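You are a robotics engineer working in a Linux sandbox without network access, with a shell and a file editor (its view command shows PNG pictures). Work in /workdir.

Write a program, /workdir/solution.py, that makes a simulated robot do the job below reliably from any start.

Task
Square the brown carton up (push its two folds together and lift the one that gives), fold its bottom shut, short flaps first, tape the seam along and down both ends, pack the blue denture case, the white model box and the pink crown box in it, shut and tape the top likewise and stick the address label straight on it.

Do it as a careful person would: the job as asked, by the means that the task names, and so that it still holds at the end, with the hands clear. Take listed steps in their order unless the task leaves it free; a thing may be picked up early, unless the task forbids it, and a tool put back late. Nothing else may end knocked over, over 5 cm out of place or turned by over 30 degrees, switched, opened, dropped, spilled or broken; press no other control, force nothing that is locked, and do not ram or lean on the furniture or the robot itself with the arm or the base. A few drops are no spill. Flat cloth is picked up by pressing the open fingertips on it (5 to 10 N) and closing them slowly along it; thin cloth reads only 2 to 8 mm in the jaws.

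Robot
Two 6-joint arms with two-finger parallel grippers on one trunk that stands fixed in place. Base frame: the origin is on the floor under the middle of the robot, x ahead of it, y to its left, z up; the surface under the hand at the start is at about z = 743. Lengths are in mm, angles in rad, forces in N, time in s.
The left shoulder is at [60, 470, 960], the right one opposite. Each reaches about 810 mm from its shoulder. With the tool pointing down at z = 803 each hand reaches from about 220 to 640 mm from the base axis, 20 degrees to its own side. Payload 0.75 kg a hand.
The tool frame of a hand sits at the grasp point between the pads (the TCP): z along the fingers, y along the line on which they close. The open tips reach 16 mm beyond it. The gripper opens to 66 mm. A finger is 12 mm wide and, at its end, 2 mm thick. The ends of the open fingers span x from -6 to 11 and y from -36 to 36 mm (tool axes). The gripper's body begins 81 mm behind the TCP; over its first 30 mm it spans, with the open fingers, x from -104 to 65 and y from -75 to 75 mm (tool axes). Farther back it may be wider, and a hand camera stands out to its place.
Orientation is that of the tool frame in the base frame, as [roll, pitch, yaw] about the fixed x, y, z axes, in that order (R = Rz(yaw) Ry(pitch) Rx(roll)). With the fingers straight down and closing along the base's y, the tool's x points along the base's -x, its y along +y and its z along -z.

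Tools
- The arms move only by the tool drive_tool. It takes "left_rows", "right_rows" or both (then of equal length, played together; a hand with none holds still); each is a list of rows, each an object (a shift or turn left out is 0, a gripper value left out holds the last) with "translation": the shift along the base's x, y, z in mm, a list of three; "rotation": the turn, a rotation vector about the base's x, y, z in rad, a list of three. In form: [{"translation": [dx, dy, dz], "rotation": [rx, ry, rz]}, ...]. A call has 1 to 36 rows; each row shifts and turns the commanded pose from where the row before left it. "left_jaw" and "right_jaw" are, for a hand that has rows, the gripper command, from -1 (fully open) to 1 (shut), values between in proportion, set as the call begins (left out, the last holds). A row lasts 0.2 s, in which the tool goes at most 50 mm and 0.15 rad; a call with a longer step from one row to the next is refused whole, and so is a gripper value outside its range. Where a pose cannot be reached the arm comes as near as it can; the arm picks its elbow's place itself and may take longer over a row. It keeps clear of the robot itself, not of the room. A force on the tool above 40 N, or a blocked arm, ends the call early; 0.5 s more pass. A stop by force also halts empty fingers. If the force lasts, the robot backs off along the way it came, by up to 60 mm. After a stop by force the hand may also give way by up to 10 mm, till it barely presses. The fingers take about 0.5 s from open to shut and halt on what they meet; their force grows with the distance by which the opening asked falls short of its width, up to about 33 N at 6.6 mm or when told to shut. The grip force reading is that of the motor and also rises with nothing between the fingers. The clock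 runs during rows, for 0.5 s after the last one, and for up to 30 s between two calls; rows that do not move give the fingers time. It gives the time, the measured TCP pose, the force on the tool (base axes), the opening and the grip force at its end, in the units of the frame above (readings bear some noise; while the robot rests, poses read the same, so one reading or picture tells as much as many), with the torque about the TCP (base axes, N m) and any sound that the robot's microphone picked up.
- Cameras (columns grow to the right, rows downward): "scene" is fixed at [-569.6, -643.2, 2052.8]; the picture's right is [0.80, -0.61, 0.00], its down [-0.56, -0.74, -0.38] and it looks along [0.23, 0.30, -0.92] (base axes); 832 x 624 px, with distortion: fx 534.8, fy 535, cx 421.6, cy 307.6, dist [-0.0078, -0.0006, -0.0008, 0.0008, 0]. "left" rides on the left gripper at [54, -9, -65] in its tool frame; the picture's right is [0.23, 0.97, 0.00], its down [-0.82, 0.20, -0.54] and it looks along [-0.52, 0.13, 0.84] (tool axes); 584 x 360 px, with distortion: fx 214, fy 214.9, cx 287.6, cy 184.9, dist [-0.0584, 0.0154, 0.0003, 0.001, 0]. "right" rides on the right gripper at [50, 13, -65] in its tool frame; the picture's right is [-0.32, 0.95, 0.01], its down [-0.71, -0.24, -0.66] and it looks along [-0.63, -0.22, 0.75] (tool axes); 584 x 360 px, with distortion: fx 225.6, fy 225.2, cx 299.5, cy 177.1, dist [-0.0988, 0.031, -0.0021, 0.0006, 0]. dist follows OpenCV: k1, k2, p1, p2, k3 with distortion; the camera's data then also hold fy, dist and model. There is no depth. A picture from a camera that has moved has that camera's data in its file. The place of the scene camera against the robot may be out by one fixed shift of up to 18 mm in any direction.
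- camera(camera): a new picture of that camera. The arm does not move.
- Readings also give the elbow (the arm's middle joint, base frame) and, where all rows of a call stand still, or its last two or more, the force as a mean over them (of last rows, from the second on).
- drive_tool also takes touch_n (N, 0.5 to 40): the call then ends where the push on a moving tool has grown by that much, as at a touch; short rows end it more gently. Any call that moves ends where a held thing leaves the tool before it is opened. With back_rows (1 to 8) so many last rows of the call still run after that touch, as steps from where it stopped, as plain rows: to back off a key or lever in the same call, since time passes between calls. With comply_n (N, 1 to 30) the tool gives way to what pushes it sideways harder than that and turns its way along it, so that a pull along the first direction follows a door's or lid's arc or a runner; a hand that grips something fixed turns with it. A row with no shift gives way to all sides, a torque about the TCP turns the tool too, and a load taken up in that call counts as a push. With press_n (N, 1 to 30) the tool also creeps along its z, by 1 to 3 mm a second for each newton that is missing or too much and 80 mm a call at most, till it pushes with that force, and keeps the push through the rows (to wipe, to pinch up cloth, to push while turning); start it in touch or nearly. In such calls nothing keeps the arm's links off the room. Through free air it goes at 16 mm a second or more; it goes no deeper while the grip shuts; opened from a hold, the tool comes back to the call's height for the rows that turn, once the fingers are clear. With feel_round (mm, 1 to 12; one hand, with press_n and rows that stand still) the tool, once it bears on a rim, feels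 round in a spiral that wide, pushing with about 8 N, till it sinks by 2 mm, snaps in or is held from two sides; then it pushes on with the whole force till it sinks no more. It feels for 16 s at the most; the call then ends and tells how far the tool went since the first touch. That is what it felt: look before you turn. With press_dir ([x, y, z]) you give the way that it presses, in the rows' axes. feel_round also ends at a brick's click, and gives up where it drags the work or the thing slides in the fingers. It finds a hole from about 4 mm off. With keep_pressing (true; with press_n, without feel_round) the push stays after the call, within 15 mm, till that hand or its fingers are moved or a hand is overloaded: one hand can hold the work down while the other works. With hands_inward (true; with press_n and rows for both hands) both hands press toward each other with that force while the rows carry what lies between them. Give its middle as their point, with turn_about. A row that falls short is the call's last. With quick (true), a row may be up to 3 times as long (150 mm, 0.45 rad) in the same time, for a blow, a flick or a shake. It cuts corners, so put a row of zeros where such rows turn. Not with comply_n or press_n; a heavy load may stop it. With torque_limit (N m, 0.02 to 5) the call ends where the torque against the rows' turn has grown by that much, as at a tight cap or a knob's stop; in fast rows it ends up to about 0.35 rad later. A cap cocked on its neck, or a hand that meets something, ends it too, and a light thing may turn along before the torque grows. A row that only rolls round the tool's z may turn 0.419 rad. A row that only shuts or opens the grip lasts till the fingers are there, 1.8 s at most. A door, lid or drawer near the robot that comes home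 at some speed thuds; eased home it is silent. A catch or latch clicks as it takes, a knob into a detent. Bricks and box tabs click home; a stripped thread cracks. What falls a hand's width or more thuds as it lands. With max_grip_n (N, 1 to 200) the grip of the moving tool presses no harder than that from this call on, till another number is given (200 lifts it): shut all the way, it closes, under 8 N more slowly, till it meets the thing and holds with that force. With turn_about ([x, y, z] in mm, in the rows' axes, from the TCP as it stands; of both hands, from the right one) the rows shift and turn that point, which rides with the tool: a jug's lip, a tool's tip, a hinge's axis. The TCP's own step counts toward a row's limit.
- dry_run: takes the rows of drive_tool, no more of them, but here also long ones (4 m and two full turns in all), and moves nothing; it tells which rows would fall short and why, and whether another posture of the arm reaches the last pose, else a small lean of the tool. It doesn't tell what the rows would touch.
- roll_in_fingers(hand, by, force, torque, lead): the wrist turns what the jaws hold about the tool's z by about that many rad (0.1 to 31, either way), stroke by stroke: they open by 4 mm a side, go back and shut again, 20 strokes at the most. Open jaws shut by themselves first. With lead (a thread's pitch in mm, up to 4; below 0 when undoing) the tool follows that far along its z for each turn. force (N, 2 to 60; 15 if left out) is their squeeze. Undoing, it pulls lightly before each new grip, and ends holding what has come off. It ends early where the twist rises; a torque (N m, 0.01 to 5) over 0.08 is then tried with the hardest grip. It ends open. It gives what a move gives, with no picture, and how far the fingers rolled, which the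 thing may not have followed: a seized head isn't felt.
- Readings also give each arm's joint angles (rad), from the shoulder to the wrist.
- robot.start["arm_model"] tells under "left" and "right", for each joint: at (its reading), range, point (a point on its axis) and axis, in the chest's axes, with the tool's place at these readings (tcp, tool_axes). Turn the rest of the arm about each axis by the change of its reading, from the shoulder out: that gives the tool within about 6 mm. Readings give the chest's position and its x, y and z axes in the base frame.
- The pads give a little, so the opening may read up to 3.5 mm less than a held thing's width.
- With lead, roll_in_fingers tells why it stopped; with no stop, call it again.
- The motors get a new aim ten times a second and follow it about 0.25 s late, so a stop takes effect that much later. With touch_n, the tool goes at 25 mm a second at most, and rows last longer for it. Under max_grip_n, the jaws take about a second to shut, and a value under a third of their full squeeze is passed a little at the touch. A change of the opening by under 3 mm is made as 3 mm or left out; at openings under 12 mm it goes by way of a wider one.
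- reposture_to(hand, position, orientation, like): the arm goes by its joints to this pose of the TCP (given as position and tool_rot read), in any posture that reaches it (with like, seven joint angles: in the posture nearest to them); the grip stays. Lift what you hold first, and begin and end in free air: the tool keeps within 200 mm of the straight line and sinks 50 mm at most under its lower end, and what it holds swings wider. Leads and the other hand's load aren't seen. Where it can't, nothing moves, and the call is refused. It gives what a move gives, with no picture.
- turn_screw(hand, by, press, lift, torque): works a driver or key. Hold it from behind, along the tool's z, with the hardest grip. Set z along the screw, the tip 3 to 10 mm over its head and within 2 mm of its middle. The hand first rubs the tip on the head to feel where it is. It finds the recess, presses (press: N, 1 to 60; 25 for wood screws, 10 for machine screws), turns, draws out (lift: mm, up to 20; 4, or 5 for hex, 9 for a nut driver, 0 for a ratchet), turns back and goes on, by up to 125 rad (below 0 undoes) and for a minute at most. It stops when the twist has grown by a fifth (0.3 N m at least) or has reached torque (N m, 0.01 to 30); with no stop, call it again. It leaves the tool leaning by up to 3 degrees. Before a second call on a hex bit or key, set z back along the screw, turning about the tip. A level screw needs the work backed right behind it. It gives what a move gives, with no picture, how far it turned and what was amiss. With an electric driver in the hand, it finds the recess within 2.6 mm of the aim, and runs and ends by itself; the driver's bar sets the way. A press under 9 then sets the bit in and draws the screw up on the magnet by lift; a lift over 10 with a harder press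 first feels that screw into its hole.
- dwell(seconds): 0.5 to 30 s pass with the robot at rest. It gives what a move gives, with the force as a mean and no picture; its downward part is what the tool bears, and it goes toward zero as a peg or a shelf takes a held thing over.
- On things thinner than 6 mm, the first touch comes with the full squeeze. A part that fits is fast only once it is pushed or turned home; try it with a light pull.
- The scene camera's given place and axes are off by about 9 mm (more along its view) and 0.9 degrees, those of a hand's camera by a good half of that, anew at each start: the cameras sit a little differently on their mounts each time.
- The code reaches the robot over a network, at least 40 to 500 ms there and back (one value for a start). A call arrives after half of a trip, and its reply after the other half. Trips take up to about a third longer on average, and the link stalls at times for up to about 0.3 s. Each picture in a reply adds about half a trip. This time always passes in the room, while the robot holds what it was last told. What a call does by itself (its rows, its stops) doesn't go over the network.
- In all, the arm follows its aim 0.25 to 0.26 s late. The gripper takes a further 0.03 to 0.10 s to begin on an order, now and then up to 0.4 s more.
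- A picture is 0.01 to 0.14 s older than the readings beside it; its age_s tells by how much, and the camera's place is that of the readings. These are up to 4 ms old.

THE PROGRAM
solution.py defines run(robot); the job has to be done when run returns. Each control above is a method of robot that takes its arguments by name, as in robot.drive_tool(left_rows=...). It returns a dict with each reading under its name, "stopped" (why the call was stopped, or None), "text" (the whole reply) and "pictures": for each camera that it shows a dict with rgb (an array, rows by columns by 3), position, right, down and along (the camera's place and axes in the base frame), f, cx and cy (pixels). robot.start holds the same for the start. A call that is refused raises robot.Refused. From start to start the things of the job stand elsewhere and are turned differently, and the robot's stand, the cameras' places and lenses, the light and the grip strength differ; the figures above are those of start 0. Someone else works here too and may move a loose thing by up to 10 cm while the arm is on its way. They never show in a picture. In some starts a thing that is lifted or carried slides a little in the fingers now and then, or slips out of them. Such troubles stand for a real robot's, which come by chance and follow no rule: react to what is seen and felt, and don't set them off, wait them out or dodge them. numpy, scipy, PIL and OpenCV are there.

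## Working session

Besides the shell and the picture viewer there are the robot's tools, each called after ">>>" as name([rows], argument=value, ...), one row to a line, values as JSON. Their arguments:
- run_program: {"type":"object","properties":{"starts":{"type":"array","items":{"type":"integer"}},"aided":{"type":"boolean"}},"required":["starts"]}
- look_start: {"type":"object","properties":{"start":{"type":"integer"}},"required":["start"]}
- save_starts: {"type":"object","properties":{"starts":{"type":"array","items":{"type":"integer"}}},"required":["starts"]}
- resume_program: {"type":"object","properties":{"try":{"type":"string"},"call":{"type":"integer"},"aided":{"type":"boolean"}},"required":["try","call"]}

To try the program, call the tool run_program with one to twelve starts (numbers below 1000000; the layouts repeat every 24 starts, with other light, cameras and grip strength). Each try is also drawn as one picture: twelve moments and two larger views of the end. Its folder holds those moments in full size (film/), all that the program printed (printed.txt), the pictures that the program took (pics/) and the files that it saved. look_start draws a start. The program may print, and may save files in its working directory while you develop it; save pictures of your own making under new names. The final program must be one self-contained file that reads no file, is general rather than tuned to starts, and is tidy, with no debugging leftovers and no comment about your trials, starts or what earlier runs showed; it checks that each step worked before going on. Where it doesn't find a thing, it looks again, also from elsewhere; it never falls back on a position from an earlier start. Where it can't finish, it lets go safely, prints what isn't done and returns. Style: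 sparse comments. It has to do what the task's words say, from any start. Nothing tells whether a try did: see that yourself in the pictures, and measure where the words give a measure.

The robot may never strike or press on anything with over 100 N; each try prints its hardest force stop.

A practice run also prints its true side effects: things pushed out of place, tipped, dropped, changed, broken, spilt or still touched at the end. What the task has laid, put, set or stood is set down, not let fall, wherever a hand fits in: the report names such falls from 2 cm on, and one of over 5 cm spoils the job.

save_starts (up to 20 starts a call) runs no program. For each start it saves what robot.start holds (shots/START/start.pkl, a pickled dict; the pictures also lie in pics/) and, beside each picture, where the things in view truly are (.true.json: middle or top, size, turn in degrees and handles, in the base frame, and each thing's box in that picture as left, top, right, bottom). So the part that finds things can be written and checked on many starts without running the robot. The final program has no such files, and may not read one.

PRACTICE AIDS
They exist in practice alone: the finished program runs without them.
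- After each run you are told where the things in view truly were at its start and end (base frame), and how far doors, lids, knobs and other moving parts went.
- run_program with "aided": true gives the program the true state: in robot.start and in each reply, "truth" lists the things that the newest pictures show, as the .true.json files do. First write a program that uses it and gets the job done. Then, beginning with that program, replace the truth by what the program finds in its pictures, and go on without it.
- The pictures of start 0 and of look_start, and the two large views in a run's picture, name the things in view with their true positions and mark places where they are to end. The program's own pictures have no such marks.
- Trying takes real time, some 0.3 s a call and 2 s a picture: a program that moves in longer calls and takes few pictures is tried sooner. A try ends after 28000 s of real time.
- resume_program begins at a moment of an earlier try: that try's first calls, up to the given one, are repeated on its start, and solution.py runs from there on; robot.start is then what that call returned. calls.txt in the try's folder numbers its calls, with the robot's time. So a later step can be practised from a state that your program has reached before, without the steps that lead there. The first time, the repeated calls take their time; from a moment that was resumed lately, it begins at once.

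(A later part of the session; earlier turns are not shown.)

>>> run_program(starts=[25,27,28,33,36,38,29,30,34,40,46,47], aided=true)

```text
start 25: the program ran to its end; ended at 1735 s after 886 calls; force stops 0; side effects: none; picture: runs/082_start25/film.png
truly, at the start (base frame, mm): brown carton middle [405.0, -149.0, 746.0], turned -49.0 degrees; blue denture case middle [324.0, 67.0, 764.0], turned -82.0 degrees; brown carton inside top [375.0, -175.0, 818.0], turned -49.0 degrees; white model box middle [480.0, 21.0, 767.0], turned 13.0 degrees; pink crown box middle [402.0, 121.0, 756.0], turned 167.0 degrees; address label middle [619.0, 74.0, 819.0], turned -82.0 degrees; brown carton front bottom flap middle [344.0, -202.0, 746.0], turned to 0.0 degrees (shut 90.0, open 0.0); brown carton left bottom flap middle [327.0, -177.0, 752.0], turned to 0.0 degrees (shut 90.0, open 0.0); brown carton back bottom flap middle [435.0, -308.0, 755.0], turned to 0.0 degrees (shut 90.0, open 0.0); brown carton left wall middle [386.0, -126.0, 752.0], turned to 2.0 degrees (shut 90.0, open 0.0); brown carton back wall middle [497.0, -255.0, 755.0], turned to 178.0 degrees (shut 90.0, open 0.0); brown carton left top flap middle [444.0, -75.0, 752.0], turned to 0.0 degrees (shut 90.0, open 0.0); brown carton front top flap middle [467.0, -96.0, 746.0], turned to 0.0 degrees (shut 90.0, open 0.0); brown carton back top flap middle [558.0, -201.0, 755.0], turned to 0.0 degrees (shut 90.0, open 0.0); red tape gun middle [513.0, -463.0, 773.0], turned 9.0 degrees; brass thumb nut middle [463.0, 362.0, 867.0], turned -122.0 degrees
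truly, at the end (base frame, mm): brown carton middle [447.0, -127.0, 792.0], turned -90.0 degrees; address label middle [395.0, -131.0, 839.0], turned 179.0 degrees; blue upper cast middle [442.0, 438.0, 843.0], turned -122.0 degrees; articulator top plate middle [461.0, 425.0, 863.0], turned -122.0 degrees; brass thumb nut middle [463.0, 362.0, 867.0], turned -122.0 degrees; pink upper denture middle [436.0, 440.0, 816.0], turned -122.0 degrees; brass thumb nut middle [518.0, 452.0, 867.0], turned -122.0 degrees; cracked brown lower denture middle [436.0, 440.0, 796.0], turned -122.0 degrees; articulator frame middle [452.0, 431.0, 808.0], turned -122.0 degrees; blue felt cone middle [348.0, -636.0, 761.0], turned 93.0 degrees; black brush wheel middle [407.0, -592.0, 750.0], turned 76.0 degrees; white felt cone middle [295.0, -663.0, 768.0], turned 92.0 degrees; brown carton right top flap middle [375.0, -194.0, 834.0], turned to 89.9 degrees (shut 90.0, open 0.0); red tape gun middle [509.0, -465.0, 773.0], turned 9.0 degrees; brown carton right wall middle [376.0, -230.0, 792.0], turned to 89.2 degrees (shut 90.0, open 0.0); grey felt cone middle [330.0, -701.0, 765.0], turned 91.0 degrees
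truly, parts that move: brown carton front bottom flap turns from 90 (shut) to 0 (open) degrees: 0 at the start, -0.1 to 90.3 on the way, 90 at the end; brown carton left bottom flap turns from 90 (shut) to 0 (open) degrees: 0 at the start, 0 to 99.8 on the way, 89.7 at the end; brown carton back bottom flap turns from 90 (shut) to 0 (open) degrees: 0 at the start, -0.5 to 90.3 on the way, 90 at the end; brown carton left wall turns from 90 (shut) to 0 (open) degrees: 2 at the start, 2 to 135 on the way, 89.2 at the end; brown carton back wall turns from 90 (shut) to 0 (open) degrees: 178 at the start, 45 to 178 on the way, 90.8 at the end; brown carton left top flap turns from 90 (shut) to 0 (open) degrees: 0 at the start, 0 to 100.4 on the way, 89.9 at the end; brown carton front top flap turns from 90 (shut) to 0 (open) degrees: 0 at the start, -1.4 to 90.4 on the way, 90.3 at the end; brown carton back top flap turns from 90 (shut) to 0 (open) degrees: 0 at the start, -0.9 to 90.2 on the way, 90.2 at the end

start 27: the program ran to its end; ended at 1882 s after 995 calls; force stops 0; side effects: none; picture: runs/082_start27/film.png
truly, at the start (base frame, mm): brown carton middle [384.0, -32.0, 743.0], turned -72.0 degrees; blue denture case middle [373.0, 136.0, 761.0], turned 132.0 degrees; brown carton inside top [347.0, -44.0, 815.0], turned -72.0 degrees; white model box middle [559.0, 181.0, 765.0], turned -59.0 degrees; pink crown box middle [458.0, 172.0, 754.0], turned 147.0 degrees; address label middle [696.0, 163.0, 816.0], turned -87.0 degrees; brown carton left bottom flap middle [301.0, -28.0, 749.0], turned to 0.0 degrees (shut 90.0, open 0.0); brown carton front bottom flap middle [307.0, -58.0, 743.0], turned to 0.0 degrees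 (shut 90.0, open 0.0); brown carton left wall middle [375.0, -3.0, 749.0], turned to 2.0 degrees (shut 90.0, open 0.0); brown carton back bottom flap middle [351.0, -190.0, 752.0], turned to 0.0 degrees (shut 90.0, open 0.0); brown carton back wall middle [428.0, -165.0, 752.0], turned to 178.0 degrees (shut 90.0, open 0.0); brown carton left top flap middle [448.0, 21.0, 749.0], turned to 0.0 degrees (shut 90.0, open 0.0); brown carton front top flap middle [461.0, -6.0, 743.0], turned to 0.0 degrees (shut 90.0, open 0.0); brown carton right bottom flap middle [364.0, -218.0, 745.0], turned to -0.0 degrees (shut 90.0, open 0.0); brown carton back top flap middle [506.0, -139.0, 752.0], turned to 0.0 degrees (shut 90.0, open 0.0); new pink lower denture middle [524.0, 392.0, 751.0], turned -110.0 degrees
truly, at the end (base frame, mm): brown carton middle [449.0, -107.0, 788.0], turned -84.0 degrees; address label middle [402.0, -114.0, 836.0], turned -174.0 degrees; white felt cone middle [271.0, -507.0, 764.0], turned 79.0 degrees; blue felt cone middle [282.0, -459.0, 757.0], turned 75.0 degrees; black brush wheel middle [335.0, -494.0, 747.0], turned 99.0 degrees; grey felt cone middle [259.0, -577.0, 761.0], turned 109.0 degrees; yellow mop wheel middle [373.0, -563.0, 747.0], turned 106.0 degrees; red tape gun middle [447.0, -365.0, 770.0], turned 14.0 degrees; blue upper cast middle [570.0, 527.0, 833.0], turned -91.0 degrees; pink upper denture middle [564.0, 527.0, 808.0], turned -90.0 degrees; brown carton right top flap middle [385.0, -182.0, 830.0], turned to 90.0 degrees (shut 90.0, open 0.0); articulator top plate middle [591.0, 526.0, 851.0], turned -90.0 degrees; brown carton right wall middle [389.0, -217.0, 789.0], turned to 89.4 degrees (shut 90.0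, open 0.0); cracked brown lower denture middle [564.0, 527.0, 790.0], turned -90.0 degrees; orange towel middle [396.0, -703.0, 762.0], its own corners [[364.0, -622.0, 783.0], [294.0, -723.0, 766.0], [507.0, -807.0, 769.0], [521.0, -649.0, 748.0]], 36% lying open; brass thumb nut middle [623.0, 477.0, 855.0], turned -90.0 degrees
truly, parts that move: brown carton left bottom flap turns from 90 (shut) to 0 (open) degrees: 0 at the start, 0 to 101 on the way, 89.7 at the end; brown carton front bottom flap turns from 90 (shut) to 0 (open) degrees: 0 at the start, -0.1 to 90.3 on the way, 90 at the end; brown carton left wall turns from 90 (shut) to 0 (open) degrees: 2 at the start, 2 to 135 on the way, 89.4 at the end; brown carton back bottom flap turns from 90 (shut) to 0 (open) degrees: 0 at the start, -0.5 to 90.4 on the way, 90 at the end; brown carton back wall turns from 90 (shut) to 0 (open) degrees: 178 at the start, 45 to 178 on the way, 90.6 at the end; brown carton left top flap turns from 90 (shut) to 0 (open) degrees: 0 at the start, 0 to 102 on the way, 90 at the end; brown carton front top flap turns from 90 (shut) to 0 (open) degrees: 0 at the start, -0.6 to 90.3 on the way, 90.3 at the end; brown carton right bottom flap turns from 90 (shut) to 0 (open) degrees: -0 at the start, -0 to 104.3 on the way, 89.7 at the end

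start 28: the program ran to its end; ended at 2096 s after 1014 calls; force stops 0; side effects: wj cone large tipped; wj cone large was pushed out of place; picture: runs/082_start28/film.png
truly, at the start (base frame, mm): brown carton middle [492.0, -49.0, 743.0], turned -86.0 degrees; blue denture case middle [521.0, 254.0, 760.0], turned -46.0 degrees; brown carton inside top [452.0, -52.0, 815.0], turned -86.0 degrees; white model box middle [466.0, 149.0, 764.0], turned 103.0 degrees; pink crown box middle [558.0, 80.0, 754.0], turned -131.0 degrees; address label middle [661.0, 187.0, 817.0], turned -86.0 degrees; brown carton left bottom flap middle [412.0, -25.0, 750.0], turned to 0.0 degrees (shut 90.0, open 0.0); brown carton front bottom flap middle [410.0, -55.0, 743.0], turned to 0.0 degrees (shut 90.0, open 0.0); brown carton back bottom flap middle [420.0, -194.0, 752.0], turned to 0.0 degrees (shut 90.0, open 0.0); brown carton left wall middle [490.0, -19.0, 750.0], turned to 2.0 degrees (shut 90.0, open 0.0); brown carton right bottom flap middle [426.0, -224.0, 746.0], turned to -0.0 degrees (shut 90.0, open 0.0); new pink lower denture middle [516.0, 360.0, 752.0], turned -41.0 degrees; brown carton back wall middle [501.0, -189.0, 752.0], turned to 178.0 degrees (shut 90.0, open 0.0); brown carton right wall middle [503.0, -219.0, 746.0], turned to 2.0 degrees (shut 90.0, open 0.0); blue upper cast middle [526.0, 508.0, 841.0], turned -40.0 degrees; brown carton left top flap middle [567.0, -14.0, 750.0], turned to 0.0 degrees (shut 90.0, open 0.0)
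truly, at the end (base frame, mm): brown carton middle [492.0, -110.0, 789.0], turned -84.0 degrees; address label middle [444.0, -119.0, 836.0], turned -174.0 degrees; brass thumb nut middle [524.0, 586.0, 865.0], turned -40.0 degrees; blue upper cast middle [526.0, 508.0, 841.0], turned -40.0 degrees; blue felt cone middle [417.0, -496.0, 758.0], turned 94.0 degrees; articulator top plate middle [541.0, 525.0, 861.0], turned -40.0 degrees; pink upper denture middle [523.0, 503.0, 814.0], turned -40.0 degrees; cracked brown lower denture middle [523.0, 503.0, 794.0], turned -40.0 degrees; grey felt cone middle [417.0, -614.0, 762.0], turned 104.0 degrees; white felt cone middle [436.0, -594.0, 752.0], turned 57.0 degrees; brass thumb nut middle [605.0, 518.0, 865.0], turned -40.0 degrees; articulator frame middle [534.0, 517.0, 806.0], turned -40.0 degrees; yellow mop wheel middle [475.0, -603.0, 747.0], turned 66.0 degrees; black brush wheel middle [522.0, -540.0, 747.0], turned 49.0 degrees; new pink lower denture middle [516.0, 360.0, 752.0], turned -41.0 degrees; brown carton right top flap middle [428.0, -185.0, 831.0], turned to 90.0 degrees (shut 90.0, open 0.0)
truly, parts that move: brown carton left bottom flap turns from 90 (shut) to 0 (open) degrees: 0 at the start, 0 to 101.3 on the way, 89.7 at the end; brown carton front bottom flap turns from 90 (shut) to 0 (open) degrees: 0 at the start, 0 to 90.3 on the way, 90 at the end; brown carton back bottom flap turns from 90 (shut) to 0 (open) degrees: 0 at the start, -0.1 to 90.3 on the way, 90 at the end; brown carton left wall turns from 90 (shut) to 0 (open) degrees: 2 at the start, 2 to 135 on the way, 89.4 at the end; brown carton right bottom flap turns from 90 (shut) to 0 (open) degrees: -0 at the start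, -0 to 104.7 on the way, 89.7 at the end; brown carton back wall turns from 90 (shut) to 0 (open) degrees: 178 at the start, 45 to 178 on the way, 90.6 at the end; brown carton right wall turns from 90 (shut) to 0 (open) degrees: 2 at the start, 2 to 135 on the way, 89.4 at the end; brown carton left top flap turns from 90 (shut) to 0 (open) degrees: 0 at the start, 0 to 103.7 on the way, 90 at the end

start 33: the program ran to its end; ended at 1993 s after 1014 calls; force stops 1, the hardest at 40 N; side effects: none; picture: runs/082_start33/film.png
truly, at the start (base frame, mm): brown carton middle [402.0, -114.0, 751.0], turned -24.0 degrees; blue denture case middle [553.0, 39.0, 770.0], turned -166.0 degrees; brown carton inside top [386.0, -150.0, 823.0], turned -24.0 degrees; white model box middle [387.0, 162.0, 773.0], turned 4.0 degrees; pink crown box middle [563.0, 177.0, 762.0], turned 41.0 degrees; address label middle [669.0, 135.0, 825.0], turned -97.0 degrees; brown carton left bottom flap middle [343.0, -173.0, 758.0], turned to 0.0 degrees (shut 90.0, open 0.0); brown carton left top flap middle [406.0, -31.0, 758.0], turned to 0.0 degrees (shut 90.0, open 0.0); brown carton left wall middle [374.0, -102.0, 758.0], turned to 2.0 degrees (shut 90.0, open 0.0); brown carton front bottom flap middle [369.0, -189.0, 751.0], turned to 0.0 degrees (shut 90.0, open 0.0); brown carton front top flap middle [435.0, -40.0, 751.0], turned to 0.0 degrees (shut 90.0, open 0.0); new pink lower denture middle [565.0, 329.0, 759.0], turned -122.0 degrees; brown carton back bottom flap middle [496.0, -246.0, 760.0], turned to 0.0 degrees (shut 90.0, open 0.0); brown carton back wall middle [529.0, -171.0, 760.0], turned to 178.0 degrees (shut 90.0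, open 0.0); brass thumb nut middle [599.0, 418.0, 863.0], turned -157.0 degrees; brown carton back top flap middle [563.0, -97.0, 760.0], turned to 0.0 degrees (shut 90.0, open 0.0)
truly, at the end (base frame, mm): brown carton middle [282.0, -111.0, 866.0], turned -84.0 degrees; blue denture case middle [553.0, 39.0, 770.0], turned -166.0 degrees; brown carton inside top [353.0, -103.0, 906.0], turned -84.0 degrees; white model box middle [387.0, 162.0, 773.0], turned 4.0 degrees; pink crown box middle [563.0, 177.0, 762.0], turned 41.0 degrees; address label middle [669.0, 135.0, 825.0], turned -97.0 degrees; brown carton right bottom flap middle [360.0, -169.0, 908.0], turned to 90.0 degrees (shut 90.0, open 0.0); brown carton left bottom flap middle [347.0, -38.0, 908.0], turned to 90.0 degrees (shut 90.0, open 0.0); brown carton right wall middle [364.0, -205.0, 866.0], turned to 89.9 degrees (shut 90.0, open 0.0); brown carton left wall middle [343.0, -2.0, 866.0], turned to 89.9 degrees (shut 90.0, open 0.0); brown carton front bottom flap middle [317.0, -107.0, 912.0], turned to 90.3 degrees (shut 90.0, open 0.0); red tape gun middle [421.0, -339.0, 799.0], turned -52.0 degrees; brown carton back bottom flap middle [389.0, -100.0, 912.0], turned to 90.3 degrees (shut 90.0, open 0.0); brown carton right top flap middle [364.0, -204.0, 789.0], turned to 1.3 degrees (shut 90.0, open 0.0); brown carton left top flap middle [343.0, -2.0, 789.0], turned to 0.2 degrees (shut 90.0, open 0.0); brown carton back wall middle [425.0, -96.0, 866.0], turned to 90.1 degrees (shut 90.0, open 0.0)
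truly, parts that move: brown carton left bottom flap turns from 90 (shut) to 0 (open) degrees: 0 at the start, 0 to 103.9 on the way, 90 at the end; brown carton left top flap turns from 90 (shut) to 0 (open) degrees: 0 at the start, 0 to 0.4 on the way, 0.2 at the end; brown carton left wall turns from 90 (shut) to 0 (open) degrees: 2 at the start, 2 to 135 on the way, 89.9 at the end; brown carton front bottom flap turns from 90 (shut) to 0 (open) degrees: 0 at the start, 0 to 90.3 on the way, 90.3 at the end; brown carton front top flap turns from 90 (shut) to 0 (open) degrees: 0 at the start, -1.3 to 2.7 on the way, 0.2 at the end; brown carton back bottom flap turns from 90 (shut) to 0 (open) degrees: 0 at the start, 0 to 90.4 on the way, 90.3 at the end; brown carton back wall turns from 90 (shut) to 0 (open) degrees: 178 at the start, 45 to 178 on the way, 90.1 at the end; brown carton back top flap turns from 90 (shut) to 0 (open) degrees: 0 at the start, -1.7 to 3.2 on the way, 0.8 at the end
1014 FAILED tape the tape does not cover the seam ['tape:1929']

start 36: the program ran to its end; ended at 1826 s after 924 calls; force stops 0; side effects: none; picture: runs/082_start36/film.png
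truly, at the start (base frame, mm): brown carton middle [368.0, -175.0, 743.0], turned -96.0 degrees; blue denture case middle [336.0, 65.0, 761.0], turned 77.0 degrees; brown carton inside top [329.0, -171.0, 815.0], turned -96.0 degrees; white model box middle [419.0, 30.0, 764.0], turned -26.0 degrees; pink crown box middle [536.0, -181.0, 754.0], turned -62.0 degrees; address label middle [528.0, -30.0, 817.0], turned -87.0 degrees; brown carton back wall middle [353.0, -314.0, 752.0], turned to 178.0 degrees (shut 90.0, open 0.0); brown carton back top flap middle [434.0, -323.0, 752.0], turned to 0.0 degrees (shut 90.0, open 0.0); brown carton back bottom flap middle [272.0, -305.0, 752.0], turned to 0.0 degrees (shut 90.0, open 0.0); brown carton front top flap middle [449.0, -184.0, 743.0], turned to 0.0 degrees (shut 90.0, open 0.0); brown carton left wall middle [371.0, -145.0, 749.0], turned to 2.0 degrees (shut 90.0, open 0.0); brown carton front bottom flap middle [287.0, -166.0, 743.0], turned to 0.0 degrees (shut 90.0, open 0.0); brown carton left top flap middle [448.0, -154.0, 749.0], turned to 0.0 degrees (shut 90.0, open 0.0); brown carton left bottom flap middle [294.0, -137.0, 749.0], turned to 0.0 degrees (shut 90.0, open 0.0); red tape gun middle [436.0, -565.0, 770.0], turned -19.0 degrees; blue felt cone middle [239.0, -567.0, 758.0], turned 79.0 degrees
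truly, at the end (base frame, mm): brown carton middle [447.0, -179.0, 789.0], turned -87.0 degrees; address label middle [398.0, -185.0, 836.0], turned -177.0 degrees; blue felt cone middle [239.0, -567.0, 758.0], turned 79.0 degrees; brown carton right top flap middle [379.0, -250.0, 831.0], turned to 90.0 degrees (shut 90.0, open 0.0); brown carton right wall middle [381.0, -286.0, 789.0], turned to 89.2 degrees (shut 90.0, open 0.0); red tape gun middle [439.0, -563.0, 770.0], turned -19.0 degrees; black brush wheel middle [297.0, -627.0, 747.0], turned 78.0 degrees; white felt cone middle [183.0, -618.0, 766.0], turned 72.0 degrees; brown carton back top flap middle [339.0, -187.0, 834.0], turned to 90.3 degrees (shut 90.0, open 0.0); yellow mop wheel middle [292.0, -703.0, 747.0], turned 107.0 degrees; brown carton front top flap middle [411.0, -181.0, 834.0], turned to 90.3 degrees (shut 90.0, open 0.0); brass thumb nut middle [576.0, 296.0, 858.0], turned -150.0 degrees; grey felt cone middle [198.0, -710.0, 762.0], turned 78.0 degrees; blue upper cast middle [593.0, 368.0, 835.0], turned -151.0 degrees; brown carton back wall middle [304.0, -189.0, 789.0], turned to 90.8 degrees (shut 90.0, open 0.0); pink upper denture middle [590.0, 373.0, 809.0], turned -150.0 degrees
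truly, parts that move: brown carton back wall turns from 90 (shut) to 0 (open) degrees: 178 at the start, 45 to 178 on the way, 90.8 at the end; brown carton back top flap turns from 90 (shut) to 0 (open) degrees: 0 at the start, -1.3 to 90.3 on the way, 90.3 at the end; brown carton back bottom flap turns from 90 (shut) to 0 (open) degrees: 0 at the start, 0 to 90.3 on the way, 90 at the end; brown carton front top flap turns from 90 (shut) to 0 (open) degrees: 0 at the start, -1.5 to 90.4 on the way, 90.3 at the end; brown carton left wall turns from 90 (shut) to 0 (open) degrees: 2 at the start, 2 to 135 on the way, 89.2 at the end; brown carton front bottom flap turns from 90 (shut) to 0 (open) degrees: 0 at the start, -0.1 to 90.3 on the way, 90 at the end; brown carton left top flap turns from 90 (shut) to 0 (open) degrees: 0 at the start, 0 to 105.8 on the way, 90 at the end; brown carton left bottom flap turns from 90 (shut) to 0 (open) degrees: 0 at the start, 0 to 123.4 on the way, 89.7 at the end

start 38: the program ran to its end; ended at 1929 s after 941 calls; force stops 0; side effects: none; picture: runs/082_start38/film.png
truly, at the start (base frame, mm): brown carton middle [375.0, -84.0, 739.0], turned -71.0 degrees; blue denture case middle [284.0, 166.0, 756.0], turned -71.0 degrees; brown carton inside top [337.0, -97.0, 811.0], turned -71.0 degrees; white model box middle [403.0, 158.0, 760.0], turned 54.0 degrees; pink crown box middle [381.0, 52.0, 750.0], turned -152.0 degrees; address label middle [513.0, 159.0, 813.0], turned -86.0 degrees; label feeder middle [539.0, 161.0, 775.0], turned -86.0 degrees; brown carton left bottom flap middle [292.0, -81.0, 745.0], turned to 0.0 degrees (shut 90.0, open 0.0); brown carton front bottom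 flap middle [298.0, -111.0, 739.0], turned to 0.0 degrees (shut 90.0, open 0.0); brown carton left wall middle [365.0, -55.0, 745.0], turned to 2.0 degrees (shut 90.0, open 0.0); new pink lower denture middle [398.0, 378.0, 747.0], turned -82.0 degrees; brown carton back bottom flap middle [344.0, -243.0, 748.0], turned to 0.0 degrees (shut 90.0, open 0.0); brown carton back wall middle [421.0, -216.0, 748.0], turned to 178.0 degrees (shut 90.0, open 0.0); brown carton left top flap middle [438.0, -30.0, 745.0], turned to 0.0 degrees (shut 90.0, open 0.0); brown carton right bottom flap middle [358.0, -270.0, 742.0], turned to -0.0 degrees (shut 90.0, open 0.0); brown carton front top flap middle [451.0, -57.0, 739.0], turned to 0.0 degrees (shut 90.0, open 0.0)
truly, at the end (base frame, mm): brown carton middle [432.0, -135.0, 785.0], turned -89.0 degrees; address label middle [381.0, -138.0, 832.0], turned -179.0 degrees; blue upper cast middle [408.0, 515.0, 829.0], turned -59.0 degrees; brass thumb nut middle [429.0, 584.0, 851.0], turned -59.0 degrees; articulator top plate middle [426.0, 525.0, 847.0], turned -59.0 degrees; brass thumb nut middle [479.0, 500.0, 851.0], turned -59.0 degrees; pink upper denture middle [403.0, 511.0, 804.0], turned -59.0 degrees; cracked brown lower denture middle [403.0, 511.0, 786.0], turned -59.0 degrees; blue felt cone middle [374.0, -504.0, 754.0], turned 127.0 degrees; white felt cone middle [406.0, -551.0, 762.0], turned 82.0 degrees; articulator frame middle [418.0, 520.0, 796.0], turned -59.0 degrees; new pink lower denture middle [398.0, 378.0, 747.0], turned -82.0 degrees; black brush wheel middle [446.0, -496.0, 743.0], turned 104.0 degrees; grey felt cone middle [393.0, -643.0, 758.0], turned 55.0 degrees; brown carton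 right top flap middle [361.0, -204.0, 827.0], turned to 89.9 degrees (shut 90.0, open 0.0); brown carton right wall middle [362.0, -239.0, 785.0], turned to 89.4 degrees (shut 90.0, open 0.0)
truly, parts that move: brown carton left bottom flap turns from 90 (shut) to 0 (open) degrees: 0 at the start, 0 to 101.8 on the way, 89.7 at the end; brown carton front bottom flap turns from 90 (shut) to 0 (open) degrees: 0 at the start, 0 to 90.3 on the way, 90 at the end; brown carton left wall turns from 90 (shut) to 0 (open) degrees: 2 at the start, 2 to 135 on the way, 89.4 at the end; brown carton back bottom flap turns from 90 (shut) to 0 (open) degrees: 0 at the start, -0.4 to 90.3 on the way, 90 at the end; brown carton back wall turns from 90 (shut) to 0 (open) degrees: 178 at the start, 45 to 178 on the way, 90.6 at the end; brown carton left top flap turns from 90 (shut) to 0 (open) degrees: 0 at the start, 0 to 102.5 on the way, 89.9 at the end; brown carton right bottom flap turns from 90 (shut) to 0 (open) degrees: -0 at the start, -0 to 105.8 on the way, 89.7 at the end; brown carton front top flap turns from 90 (shut) to 0 (open) degrees: 0 at the start, -1.2 to 90.4 on the way, 90.3 at the end

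start 29: the program ran to its end; ended at 2069 s after 1075 calls; force stops 0; side effects: none; picture: runs/082_start29/film.png
truly, at the start (base frame, mm): brown carton middle [443.0, -34.0, 748.0], turned -87.0 degrees; blue denture case middle [515.0, 136.0, 766.0], turned -106.0 degrees; brown carton inside top [403.0, -36.0, 819.0], turned -87.0 degrees; white model box middle [395.0, 172.0, 771.0], turned -88.0 degrees; pink crown box middle [593.0, 104.0, 759.0], turned -155.0 degrees; address label middle [688.0, 146.0, 821.0], turned -74.0 degrees; brown carton front bottom flap middle [362.0, -38.0, 748.0], turned to 0.0 degrees (shut 90.0, open 0.0); brown carton left bottom flap middle [364.0, -8.0, 754.0], turned to 0.0 degrees (shut 90.0, open 0.0); brown carton back bottom flap middle [368.0, -178.0, 757.0], turned to 0.0 degrees (shut 90.0, open 0.0); brown carton right bottom flap middle [374.0, -208.0, 750.0], turned to -0.0 degrees (shut 90.0, open 0.0); brown carton left wall middle [441.0, -4.0, 754.0], turned to 2.0 degrees (shut 90.0, open 0.0); brown carton back wall middle [450.0, -174.0, 757.0], turned to 178.0 degrees (shut 90.0, open 0.0); new pink lower denture middle [555.0, 370.0, 756.0], turned -56.0 degrees; brown carton left top flap middle [519.0, 0.0, 754.0], turned to 0.0 degrees (shut 90.0, open 0.0); brown carton front top flap middle [524.0, -30.0, 748.0], turned to 0.0 degrees (shut 90.0, open 0.0); brown carton back top flap middle [531.0, -170.0, 757.0], turned to 0.0 degrees (shut 90.0, open 0.0)
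truly, at the end (base frame, mm): brown carton middle [507.0, -110.0, 793.0], turned -84.0 degrees; address label middle [458.0, -118.0, 841.0], turned -174.0 degrees; white felt cone middle [402.0, -551.0, 770.0], turned 64.0 degrees; blue felt cone middle [457.0, -442.0, 762.0], turned 84.0 degrees; grey felt cone middle [470.0, -561.0, 766.0], turned 51.0 degrees; blue upper cast middle [590.0, 540.0, 838.0], turned -104.0 degrees; black brush wheel middle [523.0, -480.0, 752.0], turned 114.0 degrees; pink upper denture middle [585.0, 541.0, 812.0], turned -104.0 degrees; brass thumb nut middle [630.0, 479.0, 860.0], turned -104.0 degrees; yellow mop wheel middle [525.0, -552.0, 752.0], turned 99.0 degrees; articulator top plate middle [610.0, 534.0, 856.0], turned -104.0 degrees; cracked brown lower denture middle [585.0, 541.0, 794.0], turned -104.0 degrees; brown carton right top flap middle [442.0, -184.0, 835.0], turned to 90.0 degrees (shut 90.0, open 0.0); brown carton right wall middle [446.0, -219.0, 793.0], turned to 89.4 degrees (shut 90.0, open 0.0); red tape gun middle [562.0, -342.0, 775.0], turned 15.0 degrees; articulator frame middle [601.0, 537.0, 805.0], turned -104.0 degrees
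truly, parts that move: brown carton front bottom flap turns from 90 (shut) to 0 (open) degrees: 0 at the start, 0 to 90.3 on the way, 90 at the end; brown carton left bottom flap turns from 90 (shut) to 0 (open) degrees: 0 at the start, 0 to 108.1 on the way, 89.7 at the end; brown carton back bottom flap turns from 90 (shut) to 0 (open) degrees: 0 at the start, 0 to 90.3 on the way, 90 at the end; brown carton right bottom flap turns from 90 (shut) to 0 (open) degrees: -0 at the start, -0 to 104.3 on the way, 89.7 at the end; brown carton left wall turns from 90 (shut) to 0 (open) degrees: 2 at the start, 2 to 135 on the way, 89.4 at the end; brown carton back wall turns from 90 (shut) to 0 (open) degrees: 178 at the start, 45 to 178 on the way, 90.6 at the end; brown carton left top flap turns from 90 (shut) to 0 (open) degrees: 0 at the start, 0 to 100.7 on the way, 89.9 at the end; brown carton front top flap turns from 90 (shut) to 0 (open) degrees: 0 at the start, -0.7 to 90.4 on the way, 90.3 at the end

start 30: the program ran to its end; ended at 1777 s after 985 calls; force stops 0; side effects: none; picture: runs/082_start30/film.png
truly, at the start (base frame, mm): brown carton middle [317.0, -238.0, 742.0], turned -106.0 degrees; blue denture case middle [317.0, -43.0, 761.0], turned 133.0 degrees; brown carton inside top [279.0, -227.0, 814.0], turned -106.0 degrees; white model box middle [461.0, -47.0, 762.0], turned -129.0 degrees; pink crown box middle [449.0, 48.0, 752.0], turned -76.0 degrees; address label middle [586.0, -42.0, 816.0], turned -101.0 degrees; brown carton back top flap middle [356.0, -395.0, 751.0], turned to 0.0 degrees (shut 90.0, open 0.0); brown carton right top flap middle [344.0, -423.0, 745.0], turned to -0.0 degrees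 (shut 90.0, open 0.0); brown carton back wall middle [278.0, -372.0, 751.0], turned to 178.0 degrees (shut 90.0, open 0.0); brown carton right wall middle [269.0, -401.0, 745.0], turned to 2.0 degrees (shut 90.0, open 0.0); red tape gun middle [429.0, -561.0, 769.0], turned -1.0 degrees; brown carton back bottom flap middle [200.0, -350.0, 751.0], turned to 0.0 degrees (shut 90.0, open 0.0); brown carton front top flap middle [395.0, -261.0, 742.0], turned to 0.0 degrees (shut 90.0, open 0.0); brown carton left top flap middle [399.0, -231.0, 748.0], turned to 0.0 degrees (shut 90.0, open 0.0); new pink lower denture middle [488.0, 190.0, 751.0], turned -147.0 degrees; brown carton left wall middle [325.0, -209.0, 748.0], turned to 2.0 degrees (shut 90.0, open 0.0)
truly, at the end (base frame, mm): brown carton middle [465.0, -172.0, 788.0], turned -91.0 degrees; address label middle [417.0, -172.0, 835.0], turned 179.0 degrees; blue felt cone middle [241.0, -609.0, 756.0], turned 81.0 degrees; red tape gun middle [428.0, -563.0, 769.0], turned 0.0 degrees; brown carton right top flap middle [391.0, -237.0, 830.0], turned to 90.0 degrees (shut 90.0, open 0.0); brown carton right wall middle [390.0, -273.0, 788.0], turned to 89.2 degrees (shut 90.0, open 0.0); blue upper cast middle [533.0, 345.0, 839.0], turned -119.0 degrees; black brush wheel middle [277.0, -658.0, 746.0], turned 104.0 degrees; pink upper denture middle [528.0, 348.0, 811.0], turned -119.0 degrees; articulator top plate middle [553.0, 334.0, 858.0], turned -119.0 degrees; cracked brown lower denture middle [528.0, 348.0, 792.0], turned -119.0 degrees; white felt cone middle [152.0, -667.0, 764.0], turned 54.0 degrees; brown carton back top flap middle [357.0, -171.0, 833.0], turned to 90.3 degrees (shut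 90.0, open 0.0); brass thumb nut middle [608.0, 363.0, 862.0], turned -119.0 degrees; brass thumb nut middle [558.0, 272.0, 862.0], turned -119.0 degrees; white felt wheel middle [445.0, -668.0, 746.0], turned 132.0 degrees
truly, parts that move: brown carton back top flap turns from 90 (shut) to 0 (open) degrees: 0 at the start, -2.7 to 90.3 on the way, 90.3 at the end; brown carton right top flap turns from 90 (shut) to 0 (open) degrees: -0 at the start, -0 to 103 on the way, 90 at the end; brown carton back wall turns from 90 (shut) to 0 (open) degrees: 178 at the start, 45 to 178 on the way, 90.8 at the end; brown carton right wall turns from 90 (shut) to 0 (open) degrees: 2 at the start, 2 to 135 on the way, 89.2 at the end; brown carton back bottom flap turns from 90 (shut) to 0 (open) degrees: 0 at the start, -0.4 to 90.3 on the way, 90 at the end; brown carton front top flap turns from 90 (shut) to 0 (open) degrees: 0 at the start, -0.7 to 90.4 on the way, 90.3 at the end; brown carton left top flap turns from 90 (shut) to 0 (open) degrees: 0 at the start, 0 to 111.6 on the way, 90 at the end; brown carton left wall turns from 90 (shut) to 0 (open) degrees: 2 at the start, 2 to 135 on the way, 89.2 at the end

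start 34: the program ran to its end; ended at 1859 s after 1009 calls; force stops 0; side effects: none; picture: runs/082_start34/film.png
truly, at the start (base frame, mm): brown carton middle [435.0, 3.0, 732.0], turned -58.0 degrees; blue denture case middle [470.0, 315.0, 748.0], turned 81.0 degrees; brown carton inside top [401.0, -18.0, 804.0], turned -58.0 degrees; white model box middle [346.0, 183.0, 752.0], turned 146.0 degrees; pink crown box middle [483.0, 221.0, 742.0], turned 80.0 degrees; address label middle [595.0, 197.0, 805.0], turned -59.0 degrees; brown carton left bottom flap middle [353.0, -12.0, 738.0], turned to 0.0 degrees (shut 90.0, open 0.0); brown carton front bottom flap middle [365.0, -40.0, 732.0], turned to 0.0 degrees (shut 90.0, open 0.0); brown carton left wall middle [419.0, 29.0, 738.0], turned to 2.0 degrees (shut 90.0, open 0.0); brown carton back bottom flap middle [439.0, -159.0, 741.0], turned to 0.0 degrees (shut 90.0, open 0.0); new pink lower denture middle [409.0, 446.0, 740.0], turned -110.0 degrees; brown carton back wall middle [508.0, -116.0, 741.0], turned to 178.0 degrees (shut 90.0, open 0.0); brown carton left top flap middle [484.0, 70.0, 738.0], turned to 0.0 degrees (shut 90.0, open 0.0); brown carton front top flap middle [504.0, 46.0, 732.0], turned to 0.0 degrees (shut 90.0, open 0.0); label feeder middle [618.0, 210.0, 768.0], turned -59.0 degrees; brass thumb nut middle [484.0, 576.0, 852.0], turned -63.0 degrees
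truly, at the end (base frame, mm): brown carton middle [463.0, -124.0, 778.0], turned -87.0 degrees; address label middle [414.0, -128.0, 825.0], turned -177.0 degrees; blue upper cast middle [409.0, 597.0, 828.0], turned -63.0 degrees; brass thumb nut middle [484.0, 576.0, 852.0], turned -63.0 degrees; articulator top plate middle [429.0, 607.0, 848.0], turned -63.0 degrees; pink upper denture middle [404.0, 594.0, 801.0], turned -63.0 degrees; brass thumb nut middle [436.0, 669.0, 852.0], turned -63.0 degrees; cracked brown lower denture middle [404.0, 594.0, 782.0], turned -63.0 degrees; blue felt cone middle [385.0, -443.0, 747.0], turned 122.0 degrees; grey felt cone middle [393.0, -523.0, 751.0], turned 108.0 degrees; white felt cone middle [418.0, -478.0, 755.0], turned 99.0 degrees; new pink lower denture middle [409.0, 446.0, 740.0], turned -110.0 degrees; articulator frame middle [420.0, 602.0, 793.0], turned -63.0 degrees; yellow mop wheel middle [463.0, -510.0, 736.0], turned 100.0 degrees; black brush wheel middle [500.0, -417.0, 736.0], turned 69.0 degrees; brown carton right top flap middle [395.0, -194.0, 819.0], turned to 89.9 degrees (shut 90.0, open 0.0)
truly, parts that move: brown carton left bottom flap turns from 90 (shut) to 0 (open) degrees: 0 at the start, 0 to 105 on the way, 89.7 at the end; brown carton front bottom flap turns from 90 (shut) to 0 (open) degrees: 0 at the start, 0 to 90.3 on the way, 90 at the end; brown carton left wall turns from 90 (shut) to 0 (open) degrees: 2 at the start, 2 to 135 on the way, 89.9 at the end; brown carton back bottom flap turns from 90 (shut) to 0 (open) degrees: 0 at the start, 0 to 90.3 on the way, 90 at the end; brown carton back wall turns from 90 (shut) to 0 (open) degrees: 178 at the start, 45 to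 178 on the way, 90.1 at the end; brown carton left top flap turns from 90 (shut) to 0 (open) degrees: 0 at the start, 0 to 101.5 on the way, 89.9 at the end; brown carton front top flap turns from 90 (shut) to 0 (open) degrees: 0 at the start, -0.4 to 90.4 on the way, 90.3 at the end; brown carton back top flap turns from 90 (shut) to 0 (open) degrees: 0 at the start, -2.2 to 90.3 on the way, 90.3 at the end

start 40: the program ran to its end; ended at 2038 s after 906 calls; force stops 0; side effects: none; picture: runs/082_start40/film.png
truly, at the start (base frame, mm): brown carton middle [393.0, -145.0, 749.0], turned -85.0 degrees; blue denture case middle [353.0, 67.0, 766.0], turned -87.0 degrees; brown carton inside top [354.0, -149.0, 821.0], turned -85.0 degrees; white model box middle [448.0, 70.0, 770.0], turned -159.0 degrees; pink crown box middle [371.0, -17.0, 760.0], turned 180.0 degrees; address label middle [628.0, 91.0, 823.0], turned -108.0 degrees; brown carton left bottom flap middle [314.0, -122.0, 756.0], turned to 0.0 degrees (shut 90.0, open 0.0); brown carton front bottom flap middle [312.0, -152.0, 749.0], turned to 0.0 degrees (shut 90.0, open 0.0); brown carton left wall middle [391.0, -115.0, 756.0], turned to 2.0 degrees (shut 90.0, open 0.0); brown carton back bottom flap middle [324.0, -292.0, 758.0], turned to 0.0 degrees (shut 90.0, open 0.0); new pink lower denture middle [457.0, 289.0, 757.0], turned -136.0 degrees; brown carton back wall middle [405.0, -285.0, 758.0], turned to 178.0 degrees (shut 90.0, open 0.0); brown carton left top flap middle [468.0, -109.0, 756.0], turned to 0.0 degrees (shut 90.0, open 0.0); brown carton front top flap middle [475.0, -139.0, 749.0], turned to 0.0 degrees (shut 90.0, open 0.0);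 brass thumb nut middle [505.0, 396.0, 864.0], turned -81.0 degrees; brown carton back top flap middle [486.0, -278.0, 758.0], turned to 0.0 degrees (shut 90.0, open 0.0)
truly, at the end (base frame, mm): brown carton middle [447.0, -126.0, 795.0], turned -88.0 degrees; address label middle [396.0, -130.0, 843.0], turned -177.0 degrees; blue upper cast middle [443.0, 437.0, 841.0], turned -81.0 degrees; brass thumb nut middle [490.0, 495.0, 864.0], turned -81.0 degrees; articulator top plate middle [465.0, 440.0, 860.0], turned -81.0 degrees; pink upper denture middle [438.0, 436.0, 816.0], turned -81.0 degrees; brass thumb nut middle [505.0, 396.0, 864.0], turned -81.0 degrees; cracked brown lower denture middle [438.0, 436.0, 797.0], turned -81.0 degrees; blue felt cone middle [399.0, -549.0, 764.0], turned 46.0 degrees; articulator frame middle [455.0, 439.0, 808.0], turned -81.0 degrees; white felt cone middle [375.0, -647.0, 771.0], turned 83.0 degrees; black brush wheel middle [462.0, -575.0, 753.0], turned 72.0 degrees; red scrap tray middle [443.0, 612.0, 758.0], turned -125.0 degrees; red tape gun middle [510.0, -467.0, 777.0], turned -9.0 degrees; brown carton right top flap middle [376.0, -195.0, 837.0], turned to 90.0 degrees (shut 90.0, open 0.0); brown carton right wall middle [377.0, -230.0, 795.0], turned to 89.5 degrees (shut 90.0, open 0.0)
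truly, parts that move: brown carton left bottom flap turns from 90 (shut) to 0 (open) degrees: 0 at the start, 0 to 113.2 on the way, 89.7 at the end; brown carton front bottom flap turns from 90 (shut) to 0 (open) degrees: 0 at the start, 0 to 90.3 on the way, 90 at the end; brown carton left wall turns from 90 (shut) to 0 (open) degrees: 2 at the start, 2 to 135 on the way, 89.5 at the end; brown carton back bottom flap turns from 90 (shut) to 0 (open) degrees: 0 at the start, -0.2 to 90.4 on the way, 90 at the end; brown carton back wall turns from 90 (shut) to 0 (open) degrees: 178 at the start, 45 to 178 on the way, 90.5 at the end; brown carton left top flap turns from 90 (shut) to 0 (open) degrees: 0 at the start, 0 to 102.5 on the way, 90 at the end; brown carton front top flap turns from 90 (shut) to 0 (open) degrees: 0 at the start, -0.8 to 90.3 on the way, 90.3 at the end; brown carton back top flap turns from 90 (shut) to 0 (open) degrees: 0 at the start, -1.9 to 90.3 on the way, 90.3 at the end

start 46: the program ran to its end; ended at 1970 s after 990 calls; force stops 0; side effects: wj gun is still touched; picture: runs/082_start46/film.png
truly, at the start (base frame, mm): brown carton middle [425.0, 26.0, 732.0], turned -72.0 degrees; blue denture case middle [333.0, 254.0, 749.0], turned -98.0 degrees; brown carton inside top [387.0, 14.0, 804.0], turned -72.0 degrees; white model box middle [421.0, 238.0, 752.0], turned 172.0 degrees; pink crown box middle [562.0, 271.0, 742.0], turned 80.0 degrees; address label middle [691.0, 229.0, 805.0], turned -100.0 degrees; brown carton left bottom flap middle [342.0, 31.0, 738.0], turned to 0.0 degrees (shut 90.0, open 0.0); brown carton front bottom flap middle [347.0, 1.0, 732.0], turned to 0.0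 degrees (shut 90.0, open 0.0); brown carton back bottom flap middle [391.0, -132.0, 741.0], turned to 0.0 degrees (shut 90.0, open 0.0); brown carton left wall middle [415.0, 55.0, 738.0], turned to 2.0 degrees (shut 90.0, open 0.0); brown carton back wall middle [468.0, -107.0, 741.0], turned to 178.0 degrees (shut 90.0, open 0.0); brown carton left top flap middle [489.0, 79.0, 738.0], turned to 0.0 degrees (shut 90.0, open 0.0); brown carton front top flap middle [502.0, 51.0, 732.0], turned to 0.0 degrees (shut 90.0, open 0.0); brass thumb nut middle [565.0, 537.0, 856.0], turned -107.0 degrees; new pink lower denture middle [504.0, 436.0, 741.0], turned -91.0 degrees; brown carton back top flap middle [545.0, -82.0, 741.0], turned to 0.0 degrees (shut 90.0, open 0.0)
truly, at the end (base frame, mm): brown carton middle [305.0, -122.0, 847.0], turned -86.0 degrees; blue denture case middle [333.0, 255.0, 749.0], turned -97.0 degrees; brown carton inside top [377.0, -117.0, 886.0], turned -86.0 degrees; white model box middle [421.0, 240.0, 752.0], turned 175.0 degrees; pink crown box middle [562.0, 271.0, 742.0], turned 80.0 degrees; address label middle [691.0, 229.0, 805.0], turned -100.0 degrees; red tape gun middle [379.0, -178.0, 1229.0], turned 94.0 degrees
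truly, parts that move: brown carton left bottom flap turns from 90 (shut) to 0 (open) degrees: 0 at the start, 0 to 118.3 on the way, 89.9 at the end; brown carton front bottom flap turns from 90 (shut) to 0 (open) degrees: 0 at the start, -0.5 to 90.3 on the way, 90.2 at the end; brown carton back bottom flap turns from 90 (shut) to 0 (open) degrees: 0 at the start, 0 to 90.3 on the way, 90.2 at the end; brown carton left wall turns from 90 (shut) to 0 (open) degrees: 2 at the start, 2 to 135 on the way, 89.9 at the end; brown carton back wall turns from 90 (shut) to 0 (open) degrees: 178 at the start, 45 to 178 on the way, 90.1 at the end; brown carton left top flap turns from 90 (shut) to 0 (open) degrees: 0 at the start, 0 to 0 on the way, 0 at the end; brown carton front top flap turns from 90 (shut) to 0 (open) degrees: 0 at the start, -2.4 to 2.2 on the way, 0.3 at the end; brown carton back top flap turns from 90 (shut) to 0 (open) degrees: 0 at the start, -1.3 to 4.4 on the way, 0.6 at the end
990 FAILED tape the tape does not cover the seam ['tape:1929']

start 47: the program ran to its end; ended at 3235 s after 1602 calls; force stops 0; side effects: none; picture: runs/082_start47/film.png
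truly, at the start (base frame, mm): brown carton middle [443.0, -69.0, 736.0], turned -93.0 degrees; blue denture case middle [424.0, 167.0, 755.0], turned 91.0 degrees; brown carton inside top [403.0, -67.0, 808.0], turned -93.0 degrees; white model box middle [335.0, 161.0, 757.0], turned -89.0 degrees; pink crown box middle [551.0, 152.0, 747.0], turned -74.0 degrees; address label middle [633.0, 154.0, 810.0], turned -87.0 degrees; new pink lower denture middle [464.0, 368.0, 744.0], turned -130.0 degrees; brown carton left bottom flap middle [367.0, -34.0, 743.0], turned to 0.0 degrees (shut 90.0, open 0.0); brown carton front bottom flap middle [362.0, -64.0, 736.0], turned to 0.0 degrees (shut 90.0, open 0.0); brown carton left wall middle [445.0, -39.0, 743.0], turned to 2.0 degrees (shut 90.0, open 0.0); brown carton back bottom flap middle [354.0, -204.0, 745.0], turned to 0.0 degrees (shut 90.0, open 0.0); brass thumb nut middle [536.0, 462.0, 849.0], turned -86.0 degrees; label feeder middle [659.0, 155.0, 772.0], turned -87.0 degrees; brown carton left top flap middle [522.0, -43.0, 743.0], turned to 0.0 degrees (shut 90.0, open 0.0); brown carton back wall middle [435.0, -209.0, 745.0], turned to 178.0 degrees (shut 90.0, open 0.0); blue upper cast middle [479.0, 507.0, 827.0], turned -86.0 degrees
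truly, at the end (base frame, mm): brown carton middle [467.0, -117.0, 782.0], turned -88.0 degrees; address label middle [633.0, 154.0, 810.0], turned -87.0 degrees; brown carton right top flap middle [398.0, -187.0, 824.0], turned to 89.9 degrees (shut 90.0, open 0.0); brown carton left top flap middle [394.0, -54.0, 824.0], turned to 89.9 degrees (shut 90.0, open 0.0); brown carton left wall middle [392.0, -19.0, 782.0], turned to 89.2 degrees (shut 90.0, open 0.0); brown carton right wall middle [399.0, -222.0, 782.0], turned to 89.2 degrees (shut 90.0, open 0.0); blue felt cone middle [405.0, -466.0, 750.0], turned 149.0 degrees; brown carton back top flap middle [360.0, -123.0, 828.0], turned to 90.2 degrees (shut 90.0, open 0.0); brown carton front top flap middle [432.0, -118.0, 828.0], turned to 90.2 degrees (shut 90.0, open 0.0); white felt cone middle [435.0, -533.0, 758.0], turned 151.0 degrees; brown carton back wall middle [324.0, -124.0, 782.0], turned to 90.8 degrees (shut 90.0, open 0.0); black brush wheel middle [494.0, -514.0, 740.0], turned 110.0 degrees; new pink lower denture middle [464.0, 368.0, 744.0], turned -130.0 degrees; red tape gun middle [586.0, -335.0, 764.0], turned 50.0 degrees; label feeder middle [659.0, 155.0, 772.0], turned -87.0 degrees; grey felt cone middle [481.0, -614.0, 754.0], turned 77.0 degrees
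truly, parts that move: brown carton left bottom flap turns from 90 (shut) to 0 (open) degrees: 0 at the start, 0 to 105.2 on the way, 89.7 at the end; brown carton front bottom flap turns from 90 (shut) to 0 (open) degrees: 0 at the start, 0 to 90.3 on the way, 90 at the end; brown carton left wall turns from 90 (shut) to 0 (open) degrees: 2 at the start, 2 to 135 on the way, 89.2 at the end; brown carton back bottom flap turns from 90 (shut) to 0 (open) degrees: 0 at the start, 0 to 90.3 on the way, 90 at the end; brown carton left top flap turns from 90 (shut) to 0 (open) degrees: 0 at the start, 0 to 103 on the way, 89.9 at the end; brown carton back wall turns from 90 (shut) to 0 (open) degrees: 178 at the start, 45 to 178 on the way, 90.8 at the end; brown carton front top flap turns from 90 (shut) to 0 (open) degrees: 0 at the start, -1.1 to 90.4 on the way, 90.2 at the end; brown carton back top flap turns from 90 (shut) to 0 (open) degrees: 0 at the start, -1.5 to 90.3 on the way, 90.2 at the end
1602 FAILED tape the tape does not cover the seam ['tape:1929']
```

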